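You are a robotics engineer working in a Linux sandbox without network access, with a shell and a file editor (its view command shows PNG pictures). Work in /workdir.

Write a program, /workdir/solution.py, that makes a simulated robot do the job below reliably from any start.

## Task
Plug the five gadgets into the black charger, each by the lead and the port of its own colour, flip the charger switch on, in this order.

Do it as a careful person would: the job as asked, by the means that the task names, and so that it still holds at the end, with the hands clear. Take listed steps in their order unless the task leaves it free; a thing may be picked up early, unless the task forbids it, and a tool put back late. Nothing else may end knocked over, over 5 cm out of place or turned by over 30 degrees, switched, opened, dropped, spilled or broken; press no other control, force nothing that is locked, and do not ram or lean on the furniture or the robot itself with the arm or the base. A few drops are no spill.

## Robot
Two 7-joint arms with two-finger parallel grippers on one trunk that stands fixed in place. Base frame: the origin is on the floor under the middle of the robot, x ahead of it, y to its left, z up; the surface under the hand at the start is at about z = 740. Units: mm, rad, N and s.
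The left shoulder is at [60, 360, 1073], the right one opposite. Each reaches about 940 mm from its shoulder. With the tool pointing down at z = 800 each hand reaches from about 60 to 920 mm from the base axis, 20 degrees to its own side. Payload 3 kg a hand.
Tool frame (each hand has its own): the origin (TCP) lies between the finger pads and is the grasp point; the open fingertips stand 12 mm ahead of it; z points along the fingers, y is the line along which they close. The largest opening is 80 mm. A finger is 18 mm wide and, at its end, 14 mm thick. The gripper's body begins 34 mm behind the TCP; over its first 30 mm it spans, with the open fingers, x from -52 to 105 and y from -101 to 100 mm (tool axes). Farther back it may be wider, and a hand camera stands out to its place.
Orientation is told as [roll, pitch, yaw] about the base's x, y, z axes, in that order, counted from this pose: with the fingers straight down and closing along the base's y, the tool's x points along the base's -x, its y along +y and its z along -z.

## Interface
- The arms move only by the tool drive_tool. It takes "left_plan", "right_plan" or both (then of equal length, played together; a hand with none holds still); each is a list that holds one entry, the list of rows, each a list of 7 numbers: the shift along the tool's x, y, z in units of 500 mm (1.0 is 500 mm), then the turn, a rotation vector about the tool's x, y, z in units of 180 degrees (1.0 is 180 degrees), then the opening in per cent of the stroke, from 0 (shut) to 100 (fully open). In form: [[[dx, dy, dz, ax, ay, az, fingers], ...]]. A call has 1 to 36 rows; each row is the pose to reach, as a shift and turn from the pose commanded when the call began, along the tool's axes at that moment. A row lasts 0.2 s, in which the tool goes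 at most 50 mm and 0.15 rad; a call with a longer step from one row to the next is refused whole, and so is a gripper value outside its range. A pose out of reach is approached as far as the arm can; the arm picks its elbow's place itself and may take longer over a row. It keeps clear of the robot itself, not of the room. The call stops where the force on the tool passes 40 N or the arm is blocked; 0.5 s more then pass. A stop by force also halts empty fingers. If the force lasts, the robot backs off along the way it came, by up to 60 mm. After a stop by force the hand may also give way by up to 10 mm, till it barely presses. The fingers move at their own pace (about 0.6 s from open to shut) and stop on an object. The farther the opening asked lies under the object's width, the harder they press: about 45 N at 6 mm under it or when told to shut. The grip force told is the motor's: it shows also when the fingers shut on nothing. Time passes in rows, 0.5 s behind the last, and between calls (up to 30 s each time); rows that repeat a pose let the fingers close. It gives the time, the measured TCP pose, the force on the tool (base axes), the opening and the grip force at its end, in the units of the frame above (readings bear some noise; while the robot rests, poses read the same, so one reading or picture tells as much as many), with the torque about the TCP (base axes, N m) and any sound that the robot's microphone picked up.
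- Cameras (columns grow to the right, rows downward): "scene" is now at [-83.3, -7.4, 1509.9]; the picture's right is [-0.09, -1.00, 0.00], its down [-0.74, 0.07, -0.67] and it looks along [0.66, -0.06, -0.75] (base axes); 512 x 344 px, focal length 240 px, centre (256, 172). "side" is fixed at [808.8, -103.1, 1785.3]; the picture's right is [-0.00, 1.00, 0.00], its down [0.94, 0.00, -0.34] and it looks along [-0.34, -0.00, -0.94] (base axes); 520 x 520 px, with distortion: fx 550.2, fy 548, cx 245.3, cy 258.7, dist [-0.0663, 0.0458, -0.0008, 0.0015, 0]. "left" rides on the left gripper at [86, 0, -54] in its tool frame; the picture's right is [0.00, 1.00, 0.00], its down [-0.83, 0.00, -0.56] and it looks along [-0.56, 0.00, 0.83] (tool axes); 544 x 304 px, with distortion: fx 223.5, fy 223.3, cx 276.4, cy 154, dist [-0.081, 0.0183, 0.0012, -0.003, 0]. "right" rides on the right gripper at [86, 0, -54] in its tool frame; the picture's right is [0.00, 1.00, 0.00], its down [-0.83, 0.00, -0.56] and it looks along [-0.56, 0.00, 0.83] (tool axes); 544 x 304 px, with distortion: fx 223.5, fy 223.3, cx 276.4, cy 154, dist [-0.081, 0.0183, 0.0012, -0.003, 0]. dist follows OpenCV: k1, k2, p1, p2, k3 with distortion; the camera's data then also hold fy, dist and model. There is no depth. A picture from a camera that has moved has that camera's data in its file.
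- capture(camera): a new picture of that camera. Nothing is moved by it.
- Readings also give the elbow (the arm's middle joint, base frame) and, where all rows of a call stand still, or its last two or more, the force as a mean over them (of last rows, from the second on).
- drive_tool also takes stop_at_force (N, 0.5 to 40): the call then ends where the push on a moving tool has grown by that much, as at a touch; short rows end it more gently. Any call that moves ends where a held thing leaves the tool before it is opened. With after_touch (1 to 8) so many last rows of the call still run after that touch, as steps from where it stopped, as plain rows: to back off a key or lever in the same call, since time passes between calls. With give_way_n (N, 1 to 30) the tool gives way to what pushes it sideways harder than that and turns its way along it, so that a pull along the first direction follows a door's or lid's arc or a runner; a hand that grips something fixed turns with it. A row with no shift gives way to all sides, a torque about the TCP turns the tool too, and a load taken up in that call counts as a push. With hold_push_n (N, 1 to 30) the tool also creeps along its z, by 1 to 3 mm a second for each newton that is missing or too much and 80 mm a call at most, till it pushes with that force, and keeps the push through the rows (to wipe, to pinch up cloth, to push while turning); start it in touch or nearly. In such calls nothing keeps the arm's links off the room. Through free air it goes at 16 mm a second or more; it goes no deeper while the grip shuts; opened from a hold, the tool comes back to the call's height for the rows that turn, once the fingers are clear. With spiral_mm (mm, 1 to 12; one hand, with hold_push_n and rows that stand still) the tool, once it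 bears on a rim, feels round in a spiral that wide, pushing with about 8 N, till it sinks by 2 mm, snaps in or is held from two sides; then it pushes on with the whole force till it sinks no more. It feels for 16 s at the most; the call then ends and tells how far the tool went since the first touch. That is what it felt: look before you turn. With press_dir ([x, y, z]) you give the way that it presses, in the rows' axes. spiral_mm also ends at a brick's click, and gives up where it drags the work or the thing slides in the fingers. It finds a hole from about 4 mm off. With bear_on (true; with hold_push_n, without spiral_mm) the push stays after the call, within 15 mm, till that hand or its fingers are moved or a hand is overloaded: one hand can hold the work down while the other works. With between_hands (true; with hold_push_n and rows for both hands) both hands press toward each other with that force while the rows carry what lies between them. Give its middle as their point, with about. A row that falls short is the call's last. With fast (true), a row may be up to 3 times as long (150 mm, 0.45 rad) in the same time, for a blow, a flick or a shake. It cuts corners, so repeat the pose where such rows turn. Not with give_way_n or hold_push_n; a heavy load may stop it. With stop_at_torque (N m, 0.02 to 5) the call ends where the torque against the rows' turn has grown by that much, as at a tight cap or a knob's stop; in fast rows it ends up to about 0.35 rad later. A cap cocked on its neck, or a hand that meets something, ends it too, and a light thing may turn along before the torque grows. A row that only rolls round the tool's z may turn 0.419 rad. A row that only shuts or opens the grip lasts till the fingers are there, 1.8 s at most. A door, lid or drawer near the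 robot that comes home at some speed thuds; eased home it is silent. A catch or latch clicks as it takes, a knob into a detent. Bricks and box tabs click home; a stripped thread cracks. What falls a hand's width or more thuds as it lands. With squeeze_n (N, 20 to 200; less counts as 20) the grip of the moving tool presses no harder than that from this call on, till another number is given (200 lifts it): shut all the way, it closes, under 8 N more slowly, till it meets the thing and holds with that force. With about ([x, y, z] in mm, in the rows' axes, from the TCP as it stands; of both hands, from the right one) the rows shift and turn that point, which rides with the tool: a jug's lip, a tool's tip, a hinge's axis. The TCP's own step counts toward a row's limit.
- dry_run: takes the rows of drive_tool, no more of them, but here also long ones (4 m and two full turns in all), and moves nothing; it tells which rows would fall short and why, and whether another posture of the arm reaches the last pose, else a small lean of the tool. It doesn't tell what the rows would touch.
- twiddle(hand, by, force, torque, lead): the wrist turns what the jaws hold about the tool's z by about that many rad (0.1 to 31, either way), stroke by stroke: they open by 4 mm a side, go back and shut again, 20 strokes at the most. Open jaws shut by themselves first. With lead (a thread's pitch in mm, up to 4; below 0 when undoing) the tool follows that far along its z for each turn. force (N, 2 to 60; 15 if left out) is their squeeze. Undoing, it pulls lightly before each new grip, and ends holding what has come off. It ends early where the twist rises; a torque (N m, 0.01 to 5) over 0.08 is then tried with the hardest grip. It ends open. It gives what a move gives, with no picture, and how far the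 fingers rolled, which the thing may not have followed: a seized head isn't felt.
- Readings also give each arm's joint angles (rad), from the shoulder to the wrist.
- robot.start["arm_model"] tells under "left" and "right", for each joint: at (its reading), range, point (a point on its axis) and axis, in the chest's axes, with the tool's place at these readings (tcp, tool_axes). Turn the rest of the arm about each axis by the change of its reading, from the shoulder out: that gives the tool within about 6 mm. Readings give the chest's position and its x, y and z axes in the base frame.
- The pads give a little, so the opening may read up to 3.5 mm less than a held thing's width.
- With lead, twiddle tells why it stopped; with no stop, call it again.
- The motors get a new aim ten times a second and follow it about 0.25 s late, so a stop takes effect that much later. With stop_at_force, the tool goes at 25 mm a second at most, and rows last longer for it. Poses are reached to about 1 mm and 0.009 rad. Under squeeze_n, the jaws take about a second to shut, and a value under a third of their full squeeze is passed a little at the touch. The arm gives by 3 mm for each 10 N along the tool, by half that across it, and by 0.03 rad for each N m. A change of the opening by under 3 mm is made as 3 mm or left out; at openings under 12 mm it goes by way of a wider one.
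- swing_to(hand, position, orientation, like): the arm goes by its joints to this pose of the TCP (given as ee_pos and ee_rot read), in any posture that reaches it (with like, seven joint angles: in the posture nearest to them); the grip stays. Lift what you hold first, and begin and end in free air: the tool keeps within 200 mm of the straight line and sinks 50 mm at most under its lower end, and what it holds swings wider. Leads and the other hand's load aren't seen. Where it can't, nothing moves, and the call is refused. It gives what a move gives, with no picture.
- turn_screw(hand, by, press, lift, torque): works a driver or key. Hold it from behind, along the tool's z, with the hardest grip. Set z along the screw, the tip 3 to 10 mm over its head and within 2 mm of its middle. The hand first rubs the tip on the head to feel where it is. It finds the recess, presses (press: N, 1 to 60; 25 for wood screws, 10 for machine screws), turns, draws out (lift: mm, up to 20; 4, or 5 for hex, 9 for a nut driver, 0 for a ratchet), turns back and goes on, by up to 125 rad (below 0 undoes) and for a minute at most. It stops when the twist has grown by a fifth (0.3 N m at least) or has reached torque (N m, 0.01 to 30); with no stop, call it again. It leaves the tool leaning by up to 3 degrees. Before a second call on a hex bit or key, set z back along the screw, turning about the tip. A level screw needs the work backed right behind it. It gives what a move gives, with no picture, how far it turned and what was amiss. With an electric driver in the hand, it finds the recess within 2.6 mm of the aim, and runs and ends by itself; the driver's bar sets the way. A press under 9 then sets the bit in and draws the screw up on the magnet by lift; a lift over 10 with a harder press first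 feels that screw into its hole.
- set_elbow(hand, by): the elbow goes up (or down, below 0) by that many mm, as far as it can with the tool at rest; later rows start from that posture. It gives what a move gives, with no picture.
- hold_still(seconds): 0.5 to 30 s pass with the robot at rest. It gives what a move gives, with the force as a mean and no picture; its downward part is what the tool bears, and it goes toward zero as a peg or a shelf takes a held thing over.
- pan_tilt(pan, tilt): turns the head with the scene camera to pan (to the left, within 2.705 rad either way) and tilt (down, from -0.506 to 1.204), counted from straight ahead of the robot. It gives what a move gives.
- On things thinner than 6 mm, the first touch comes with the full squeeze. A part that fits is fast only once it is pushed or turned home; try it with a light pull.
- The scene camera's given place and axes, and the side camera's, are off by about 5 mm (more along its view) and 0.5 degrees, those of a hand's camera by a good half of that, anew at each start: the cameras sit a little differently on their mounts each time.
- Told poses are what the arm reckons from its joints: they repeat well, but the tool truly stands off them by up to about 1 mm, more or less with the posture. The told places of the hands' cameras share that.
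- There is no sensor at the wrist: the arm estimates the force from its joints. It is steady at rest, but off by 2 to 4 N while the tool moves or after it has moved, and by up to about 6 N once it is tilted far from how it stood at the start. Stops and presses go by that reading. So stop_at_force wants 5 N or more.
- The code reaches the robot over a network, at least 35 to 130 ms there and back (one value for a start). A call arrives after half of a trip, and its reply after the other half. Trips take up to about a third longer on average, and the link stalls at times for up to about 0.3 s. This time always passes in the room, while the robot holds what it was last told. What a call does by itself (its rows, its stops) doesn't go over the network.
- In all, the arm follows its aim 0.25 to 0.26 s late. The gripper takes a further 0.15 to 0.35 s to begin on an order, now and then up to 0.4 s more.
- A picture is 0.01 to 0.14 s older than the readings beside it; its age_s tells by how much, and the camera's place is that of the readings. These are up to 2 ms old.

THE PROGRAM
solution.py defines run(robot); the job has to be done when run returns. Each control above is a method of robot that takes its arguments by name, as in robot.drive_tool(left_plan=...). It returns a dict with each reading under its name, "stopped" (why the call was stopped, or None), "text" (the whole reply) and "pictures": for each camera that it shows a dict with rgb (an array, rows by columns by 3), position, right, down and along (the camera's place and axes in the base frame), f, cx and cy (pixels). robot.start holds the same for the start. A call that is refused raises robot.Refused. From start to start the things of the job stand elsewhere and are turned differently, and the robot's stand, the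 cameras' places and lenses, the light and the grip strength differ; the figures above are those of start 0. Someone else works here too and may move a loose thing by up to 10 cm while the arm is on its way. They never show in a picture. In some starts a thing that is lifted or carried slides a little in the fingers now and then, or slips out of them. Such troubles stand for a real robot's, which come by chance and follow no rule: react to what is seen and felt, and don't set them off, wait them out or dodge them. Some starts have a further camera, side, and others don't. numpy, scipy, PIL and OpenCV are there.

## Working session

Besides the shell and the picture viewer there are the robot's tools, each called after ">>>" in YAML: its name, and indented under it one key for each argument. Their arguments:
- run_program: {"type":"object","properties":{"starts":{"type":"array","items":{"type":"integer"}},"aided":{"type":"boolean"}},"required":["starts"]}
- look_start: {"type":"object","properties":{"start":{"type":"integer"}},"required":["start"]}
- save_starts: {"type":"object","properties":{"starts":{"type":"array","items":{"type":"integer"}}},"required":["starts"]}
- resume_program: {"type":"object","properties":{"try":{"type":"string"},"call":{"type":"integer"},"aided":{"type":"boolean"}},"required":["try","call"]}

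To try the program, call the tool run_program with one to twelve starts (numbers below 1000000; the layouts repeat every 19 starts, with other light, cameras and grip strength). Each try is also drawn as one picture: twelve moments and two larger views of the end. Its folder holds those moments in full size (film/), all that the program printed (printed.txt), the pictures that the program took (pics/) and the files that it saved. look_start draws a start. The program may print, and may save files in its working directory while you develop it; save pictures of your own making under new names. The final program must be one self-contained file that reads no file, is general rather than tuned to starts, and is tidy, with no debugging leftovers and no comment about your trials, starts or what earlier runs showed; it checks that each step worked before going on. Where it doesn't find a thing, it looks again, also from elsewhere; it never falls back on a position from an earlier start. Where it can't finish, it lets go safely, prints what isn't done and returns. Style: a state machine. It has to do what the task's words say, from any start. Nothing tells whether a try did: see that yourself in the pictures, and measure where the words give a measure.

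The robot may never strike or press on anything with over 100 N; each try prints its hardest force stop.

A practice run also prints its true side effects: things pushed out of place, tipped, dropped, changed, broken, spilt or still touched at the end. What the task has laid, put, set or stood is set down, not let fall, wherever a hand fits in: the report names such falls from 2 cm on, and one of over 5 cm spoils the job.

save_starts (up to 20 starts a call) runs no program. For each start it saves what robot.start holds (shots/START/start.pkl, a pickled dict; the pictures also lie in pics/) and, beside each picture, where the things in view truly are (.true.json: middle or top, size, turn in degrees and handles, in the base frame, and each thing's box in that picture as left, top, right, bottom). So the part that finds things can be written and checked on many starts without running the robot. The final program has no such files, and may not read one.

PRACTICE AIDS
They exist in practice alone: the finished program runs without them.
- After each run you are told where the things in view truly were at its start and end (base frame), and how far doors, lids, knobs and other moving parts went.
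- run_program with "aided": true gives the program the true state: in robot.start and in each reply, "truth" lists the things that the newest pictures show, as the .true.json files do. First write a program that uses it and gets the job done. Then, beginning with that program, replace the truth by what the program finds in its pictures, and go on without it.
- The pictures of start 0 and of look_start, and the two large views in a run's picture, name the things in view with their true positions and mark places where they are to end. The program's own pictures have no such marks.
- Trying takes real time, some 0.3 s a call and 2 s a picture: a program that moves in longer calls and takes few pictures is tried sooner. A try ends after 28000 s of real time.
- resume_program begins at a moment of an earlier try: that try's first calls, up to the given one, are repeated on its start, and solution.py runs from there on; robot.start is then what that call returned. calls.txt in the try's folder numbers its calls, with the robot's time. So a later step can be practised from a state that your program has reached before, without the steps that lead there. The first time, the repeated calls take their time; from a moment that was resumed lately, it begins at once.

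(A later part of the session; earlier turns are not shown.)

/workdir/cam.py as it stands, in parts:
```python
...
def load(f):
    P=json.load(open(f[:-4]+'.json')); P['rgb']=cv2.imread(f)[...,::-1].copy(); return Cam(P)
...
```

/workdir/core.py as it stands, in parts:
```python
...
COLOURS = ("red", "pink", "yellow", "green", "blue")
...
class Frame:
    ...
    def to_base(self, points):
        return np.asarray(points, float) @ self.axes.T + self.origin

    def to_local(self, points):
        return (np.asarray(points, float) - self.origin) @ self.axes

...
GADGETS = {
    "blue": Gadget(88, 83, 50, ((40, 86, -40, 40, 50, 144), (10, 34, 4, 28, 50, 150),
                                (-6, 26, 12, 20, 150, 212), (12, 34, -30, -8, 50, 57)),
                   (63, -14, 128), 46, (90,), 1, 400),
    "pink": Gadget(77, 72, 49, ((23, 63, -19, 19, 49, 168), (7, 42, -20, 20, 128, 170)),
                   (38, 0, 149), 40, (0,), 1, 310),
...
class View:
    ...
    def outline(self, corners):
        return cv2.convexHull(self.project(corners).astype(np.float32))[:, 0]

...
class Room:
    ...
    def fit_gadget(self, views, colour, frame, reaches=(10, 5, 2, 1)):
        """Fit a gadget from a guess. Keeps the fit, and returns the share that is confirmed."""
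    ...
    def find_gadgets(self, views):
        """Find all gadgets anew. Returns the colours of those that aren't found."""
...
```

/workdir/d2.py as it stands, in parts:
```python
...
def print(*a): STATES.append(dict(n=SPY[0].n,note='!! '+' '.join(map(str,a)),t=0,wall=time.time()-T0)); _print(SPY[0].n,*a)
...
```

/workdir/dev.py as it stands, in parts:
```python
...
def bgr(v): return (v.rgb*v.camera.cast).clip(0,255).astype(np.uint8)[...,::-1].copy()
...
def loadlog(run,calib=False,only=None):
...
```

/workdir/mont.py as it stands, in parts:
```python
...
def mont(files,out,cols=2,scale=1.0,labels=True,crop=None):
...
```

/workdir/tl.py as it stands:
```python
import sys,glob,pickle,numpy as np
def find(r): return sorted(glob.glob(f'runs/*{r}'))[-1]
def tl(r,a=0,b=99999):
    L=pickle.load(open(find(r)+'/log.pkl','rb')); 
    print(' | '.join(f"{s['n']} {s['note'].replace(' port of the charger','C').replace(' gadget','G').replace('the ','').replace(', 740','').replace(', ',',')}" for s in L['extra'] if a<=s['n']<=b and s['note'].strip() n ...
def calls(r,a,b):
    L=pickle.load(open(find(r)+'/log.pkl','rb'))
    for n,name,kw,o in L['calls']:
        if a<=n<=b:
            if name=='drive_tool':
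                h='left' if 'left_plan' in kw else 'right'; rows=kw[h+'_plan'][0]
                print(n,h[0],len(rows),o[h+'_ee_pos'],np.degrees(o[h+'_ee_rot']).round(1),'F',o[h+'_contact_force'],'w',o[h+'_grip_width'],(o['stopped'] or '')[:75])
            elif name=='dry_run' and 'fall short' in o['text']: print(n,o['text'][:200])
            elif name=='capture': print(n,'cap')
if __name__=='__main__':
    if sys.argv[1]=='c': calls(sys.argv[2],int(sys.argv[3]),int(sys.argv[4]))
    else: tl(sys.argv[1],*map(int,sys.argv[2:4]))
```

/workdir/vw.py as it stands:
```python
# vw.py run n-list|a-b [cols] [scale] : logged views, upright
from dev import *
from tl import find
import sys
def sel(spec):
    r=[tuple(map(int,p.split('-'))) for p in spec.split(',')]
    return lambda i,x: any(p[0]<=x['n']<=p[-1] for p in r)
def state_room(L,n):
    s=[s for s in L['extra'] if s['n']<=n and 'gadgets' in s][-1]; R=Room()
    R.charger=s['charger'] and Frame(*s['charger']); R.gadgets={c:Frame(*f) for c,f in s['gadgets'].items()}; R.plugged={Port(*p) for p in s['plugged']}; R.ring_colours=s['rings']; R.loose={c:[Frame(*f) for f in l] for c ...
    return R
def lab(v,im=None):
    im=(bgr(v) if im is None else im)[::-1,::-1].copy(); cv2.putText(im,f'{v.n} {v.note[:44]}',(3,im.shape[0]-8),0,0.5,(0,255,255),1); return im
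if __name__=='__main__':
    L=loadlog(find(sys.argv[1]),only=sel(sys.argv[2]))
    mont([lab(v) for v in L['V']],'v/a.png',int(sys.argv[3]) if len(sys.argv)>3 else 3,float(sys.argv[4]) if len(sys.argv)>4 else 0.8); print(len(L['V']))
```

View /workdir/runs/014_start7/film.png

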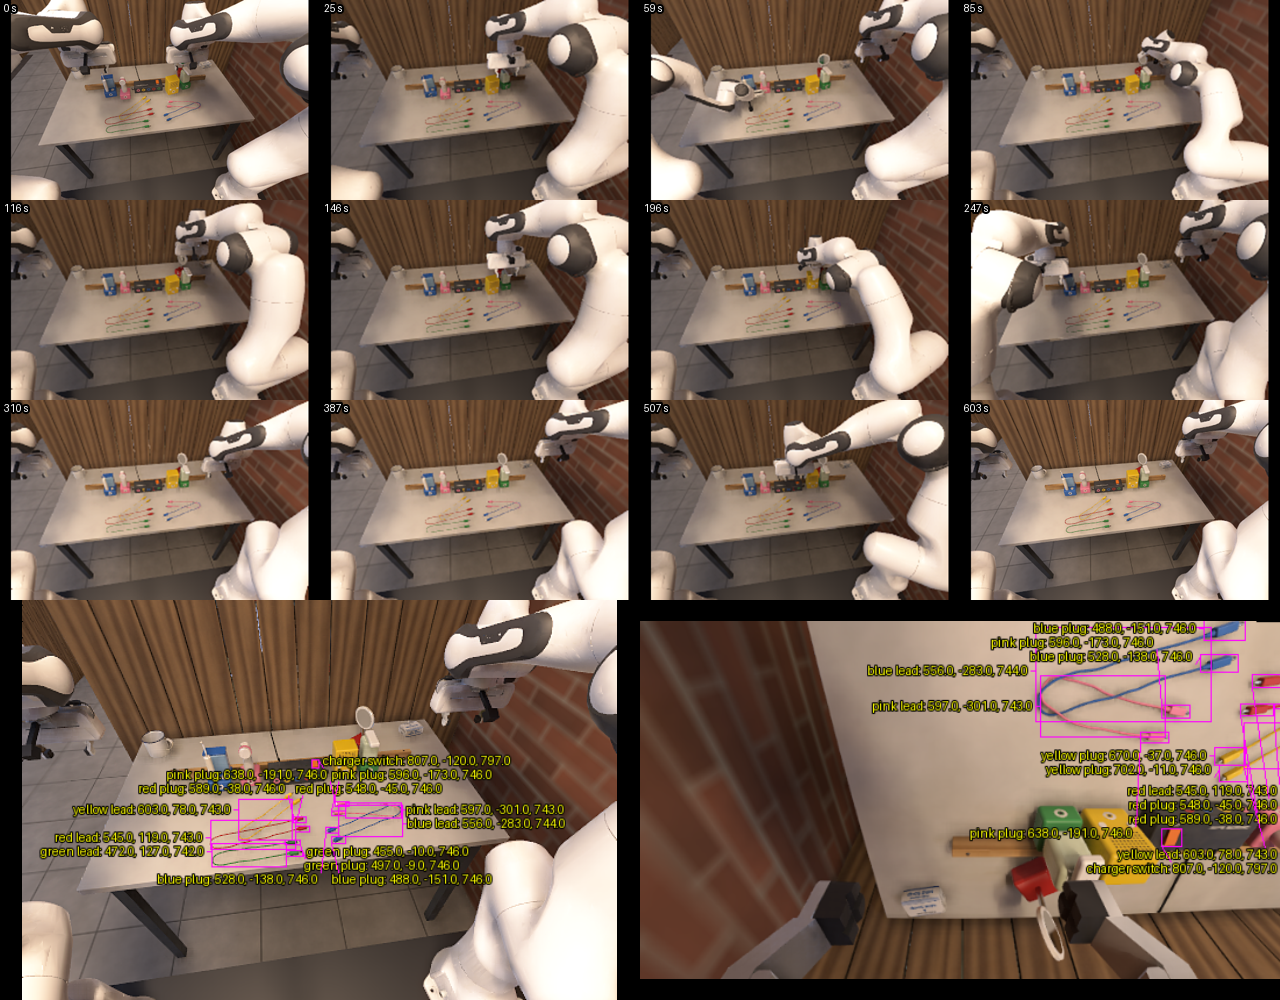

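```bash
cd /workdir; python - <<'E'
import pickle,numpy as np
L=pickle.load(open('runs/014_start7/log.pkl','rb'))
for n,name,kw,o in L['calls']:
    if 63<=n<=74 and name=='drive_tool': print(n,o['right_joint angles'],o['right_elbow'],o['right_moment'])
    if n==71: print(o['text'][:420])
print([j for j in L['start']['arm_model']['right']['range']])
print([ (s['n'],{c:np.round(f).tolist() for c,f in s['gadgets'].items() if c in('red','green')},np.round(s['charger'])) for s in L['extra'] if s['n'] in(58,79,113) and 'gadgets' in s][::2])
L=pickle.load(open('runs/014_start9/log.pkl','rb'))
for n,name,kw,o in L['calls']:
    if 244<=n<=257: print(n,name,o['text'][:230] if name=='dry_run' else (o.get('right_ee_pos'),o.get('right_joint angles')))
print([s['charger'] for s in L['extra'] if 'charger' in s][-1])
E
python vw.py 014_start7 64,79 2 1.2
```

```text
63 [0.117, 0.55, -0.08, 1.473, 0.045, 1.122, 0.19] [294.9, -338.9, 1299.0] [0.08, -0.13, -0.12]
66 [-0.211, 1.08, 0.346, 0.902, 0.218, 0.639, -0.845] [374.1, -399.0, 1153.1] [-0.02, 0.16, 0.14]
67 [-0.209, 1.148, 0.354, 0.894, 0.222, 0.586, -0.876] [379.3, -398.0, 1132.0] [0.14, 0.32, 0.61]
68 [-0.209, 1.148, 0.356, 0.895, 0.222, 0.581, -0.881] [379.3, -398.0, 1132.0] [-0.06, -0.01, 0.28]
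69 [-0.209, 1.073, 0.346, 0.904, 0.215, 0.644, -0.84] [374.1, -397.7, 1156.0] [0.03, 0.37, 0.16]
70 [-0.562, 0.925, 0.595, 1.178, 0.262, 1.014, -1.546] [333.0, -477.0, 1209.0] [0.13, -0.34, -0.32]
71 [-0.588, 0.913, 0.613, 1.194, 0.264, 1.044, -1.616] [329.1, -482.2, 1213.1] [-0.18, 0.05, 0.07]
t: 95.4
left_ee_pos: [590.5, 500.2, 1079.9]
left_ee_rot: [0.0, -0.002, -0.002]
left_contact_force: [-1.3, -1.3, -0.2]
left_moment: [0.14, -0.02, 0.02]
left_grip_width: 80.0
left_grasp_force: 0.0
left_joint angles: [-1.824, 0.188, 1.623, 2.047, -0.209, 1.11, -0.108]
left_elbow: [126.0, 434.1, 1383.9]
right_ee_pos: [840.5, -414.7, 976.7]
right_ee_rot: [-0.045, -0.705, 1.302]
right_contact_force: [3.2, -2.0, -3.3]
right
72 [-0.389, 1.025, 0.463, 0.993, 0.26, 0.791, -1.143] [359.0, -443.1, 1174.0] [0.03, 0.31, 0.0]
73 [-0.213, 1.073, 0.351, 0.904, 0.215, 0.653, -0.846] [374.2, -399.0, 1155.9] [0.19, 0.18, 0.16]
74 [-0.215, 1.14, 0.363, 0.908, 0.222, 0.588, -0.885] [378.0, -399.1, 1135.1] [0.23, 0.38, 0.35]
[[-2.86234, 2.86234], [-1.72788, 1.72788], [-2.86234, 2.86234], [0.10472, 3.03687], [-2.86234, 2.86234], [-0.57596, 3.12414], [-3.64774, 2.07694]]
[(58, {'red': [910.0, -346.0, 740.0, -9.0], 'green': [757.0, -340.0, 740.0, 14.0]}, array([764., -51., 740.,   0.])), (79, {'red': [910.0, -344.0, 740.0, -15.0], 'green': [757.0, -340.0, 740.0, 14.0]}, array([764., -51., 740.,   0.])), (113, {'red': [936.0, -311.0, 740.0, -56.0], 'green': [746.0, -336.0, 740.0, 4.0]}, array([764., -51., 740.,   0.])), (113, {'red': [936.0, -311.0, 740.0, -56.0], 'green': [746.0, -336.0, 740.0, 4.0]}, array([764., -51., 740.,   0.]))]
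244 dry_run every row is in reach
245 drive_tool ([580.6, -79.9, 1010.3], [1.466, 0.361, -1.051, 1.972, 0.368, 1.016, 0.246])
246 capture (None, None)
247 dry_run every row is in reach
248 drive_tool ([571.8, -259.9, 1030.1], [0.965, 0.55, -0.993, 1.658, 0.405, 1.808, -0.136])
249 capture (None, None)
250 dry_run right hand would fall short: row 3, 4 (row 3: the arm is stretched; short by 14.0 mm and 0.0 rad; no clear posture reaches the last pose from here; it does with the tool turned by [0.436, 0.0, -0.297] rad about the base axes)
251 dry_run right hand would fall short: row 4 (row 4: the arm is stretched; short by 10.0 mm and 0.0 rad; no clear posture reaches the last pose from here; it does with the tool turned by [0.436, 0.0, -0.297] rad about the base axes)
252 set_elbow ([572.2, -259.2, 1030.0], [1.175, 1.007, -1.489, 1.609, 0.764, 2.042, -0.436])
253 dry_run right hand would fall short: row 3, 4 (row 3: the arm is stretched; short by 18.0 mm and 0.0 rad; no clear posture reaches the last pose from here; it does with the tool turned by [0.436, 0.0, -0.297] rad about the base axes)
254 dry_run right hand would fall short: row 4 (row 4: the arm is stretched; short by 11.0 mm and 0.0 rad; no clear posture reaches the last pose from here; it does with the tool turned by [0.436, 0.0, -0.297] rad about the base axes)
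255 set_elbow ([571.9, -260.1, 1030.7], [0.464, 0.363, -0.358, 1.674, 0.178, 1.738, 0.063])
256 dry_run right hand would fall short: row 3, 4 (row 3: the arm is stretched; short by 13.0 mm and 0.0 rad; no clear posture reaches the last pose from here; it does with the tool turned by [0.436, 0.0, -0.297] rad about the base axes)
257 dry_run right hand would fall short: row 4 (row 4: the arm is stretched; short by 10.0 mm and 0.0 rad; no clear posture reaches the last pose from here; it does with the tool turned by [0.436, 0.0, -0.297] rad about the base axes)
(711.7403304862758, -99.56244962702151, 740.0, -0.10195763312291542)
2
```

View /workdir/v/a.png

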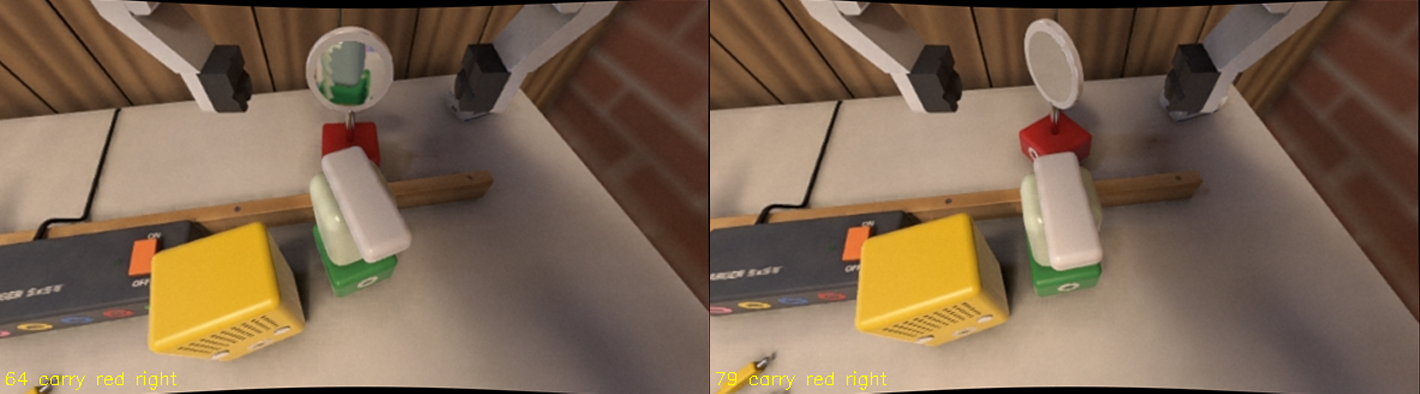

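```bash
cd /workdir; cat > t22.py <<'E'
from vw import *
ims=[]
for run,a,b in (('014_start9',160,188),('014_start3',903,931),('014_start1',0,0)):
    if not b: continue
    L=loadlog(find(run),only=lambda i,x:a<x['n']<=b); R=state_room(L,a); V=[v for k,v in enumerate(L['V']) if k%4]
    known=dict(R.gadgets)
    for c in COLOURS:
        cf=R.fit_gadget(V,c,known[c],(6,3,1.5)); f=R.gadgets[c]; R.gadgets[c]=known[c]
        each=[]
        for v in V: each.append(round(R.fit_gadget([v],c,known[c],(3,1.5)),2)); R.gadgets[c]=known[c]
        print(run,c,'%.2f'%cf,known[c].to_local(f.origin)[:2].round(1),round(f.yaw-known[c].yaw,1),each)
    print(R.find_gadgets(V),{c:(known[c].to_local(f.origin)[:2].round(0).tolist(),round(f.yaw-known[c].yaw)) for c,f in R.gadgets.items()})
    for v in V[3:]:
        im=bgr(v)
        for c in COLOURS: cv2.polylines(im,[v.outline(known[c].to_base(GADGETS[c].base)).astype(np.int32)],True,(255,255,255),1)
        ims.append(lab(v,im))
mont(ims,'v/a.png',3,1.0)
E
python t22.py
```

```text
014_start9 red 0.89 [0.5 1.6] -0.4 [0.0, 0.0, 1.0, 0.91, 0.0, 1.0]
014_start9 pink 0.76 [-0.8 -0.3] 0.9 [0.82, 1.0, 0.91, 0.8, 0.94, 0.86]
014_start9 yellow 0.83 [0.3 0.3] 0.3 [0.0, 0.0, 0.99, 0.79, 1.0, 0.88]
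014_start9 green 0.79 [-0.4  1.5] -0.8 [0.0, 0.0, 1.0, 0.73, 1.0, 1.0]
014_start9 blue 0.81 [-2.  -0.5] 1.1 [0.9, 1.0, 0.68, 0.9, 1.0, 0.98]
['yellow'] {'red': ([1.0, 1.0], 0), 'pink': ([-1.0, -0.0], 1), 'yellow': ([20.0, -22.0], 23), 'green': ([-1.0, 1.0], 2), 'blue': ([-2.0, -0.0], 1)}
014_start3 red 0.64 [-0.3 -0.3] 0.4 [0.0, 0.0, 0.75, 0.63, 0.71, 0.86]
014_start3 pink 0.59 [0.3 0.6] -1.4 [0.75, 0.79, 0.57, 0.55, 0.62, 0.74]
014_start3 yellow 0.74 [-0.1 -0.1] 0.2 [1.0, 1.0, 1.0, 0.62, 0.76, 0.94]
014_start3 green 0.84 [-0.  -1.7] -0.4 [0.0, 0.0, 0.87, 0.96, 0.91, 0.84]
014_start3 blue 0.84 [-0.6  0.2] -0.1 [0.97, 0.93, 0.9, 0.0, 0.0, 0.88]
['green'] {'red': ([-0.0, -0.0], 0), 'pink': ([0.0, 1.0], -1), 'yellow': ([-0.0, -0.0], 0), 'green': ([-18.0, -3.0], 2), 'blue': ([-1.0, 0.0], 0)}
```

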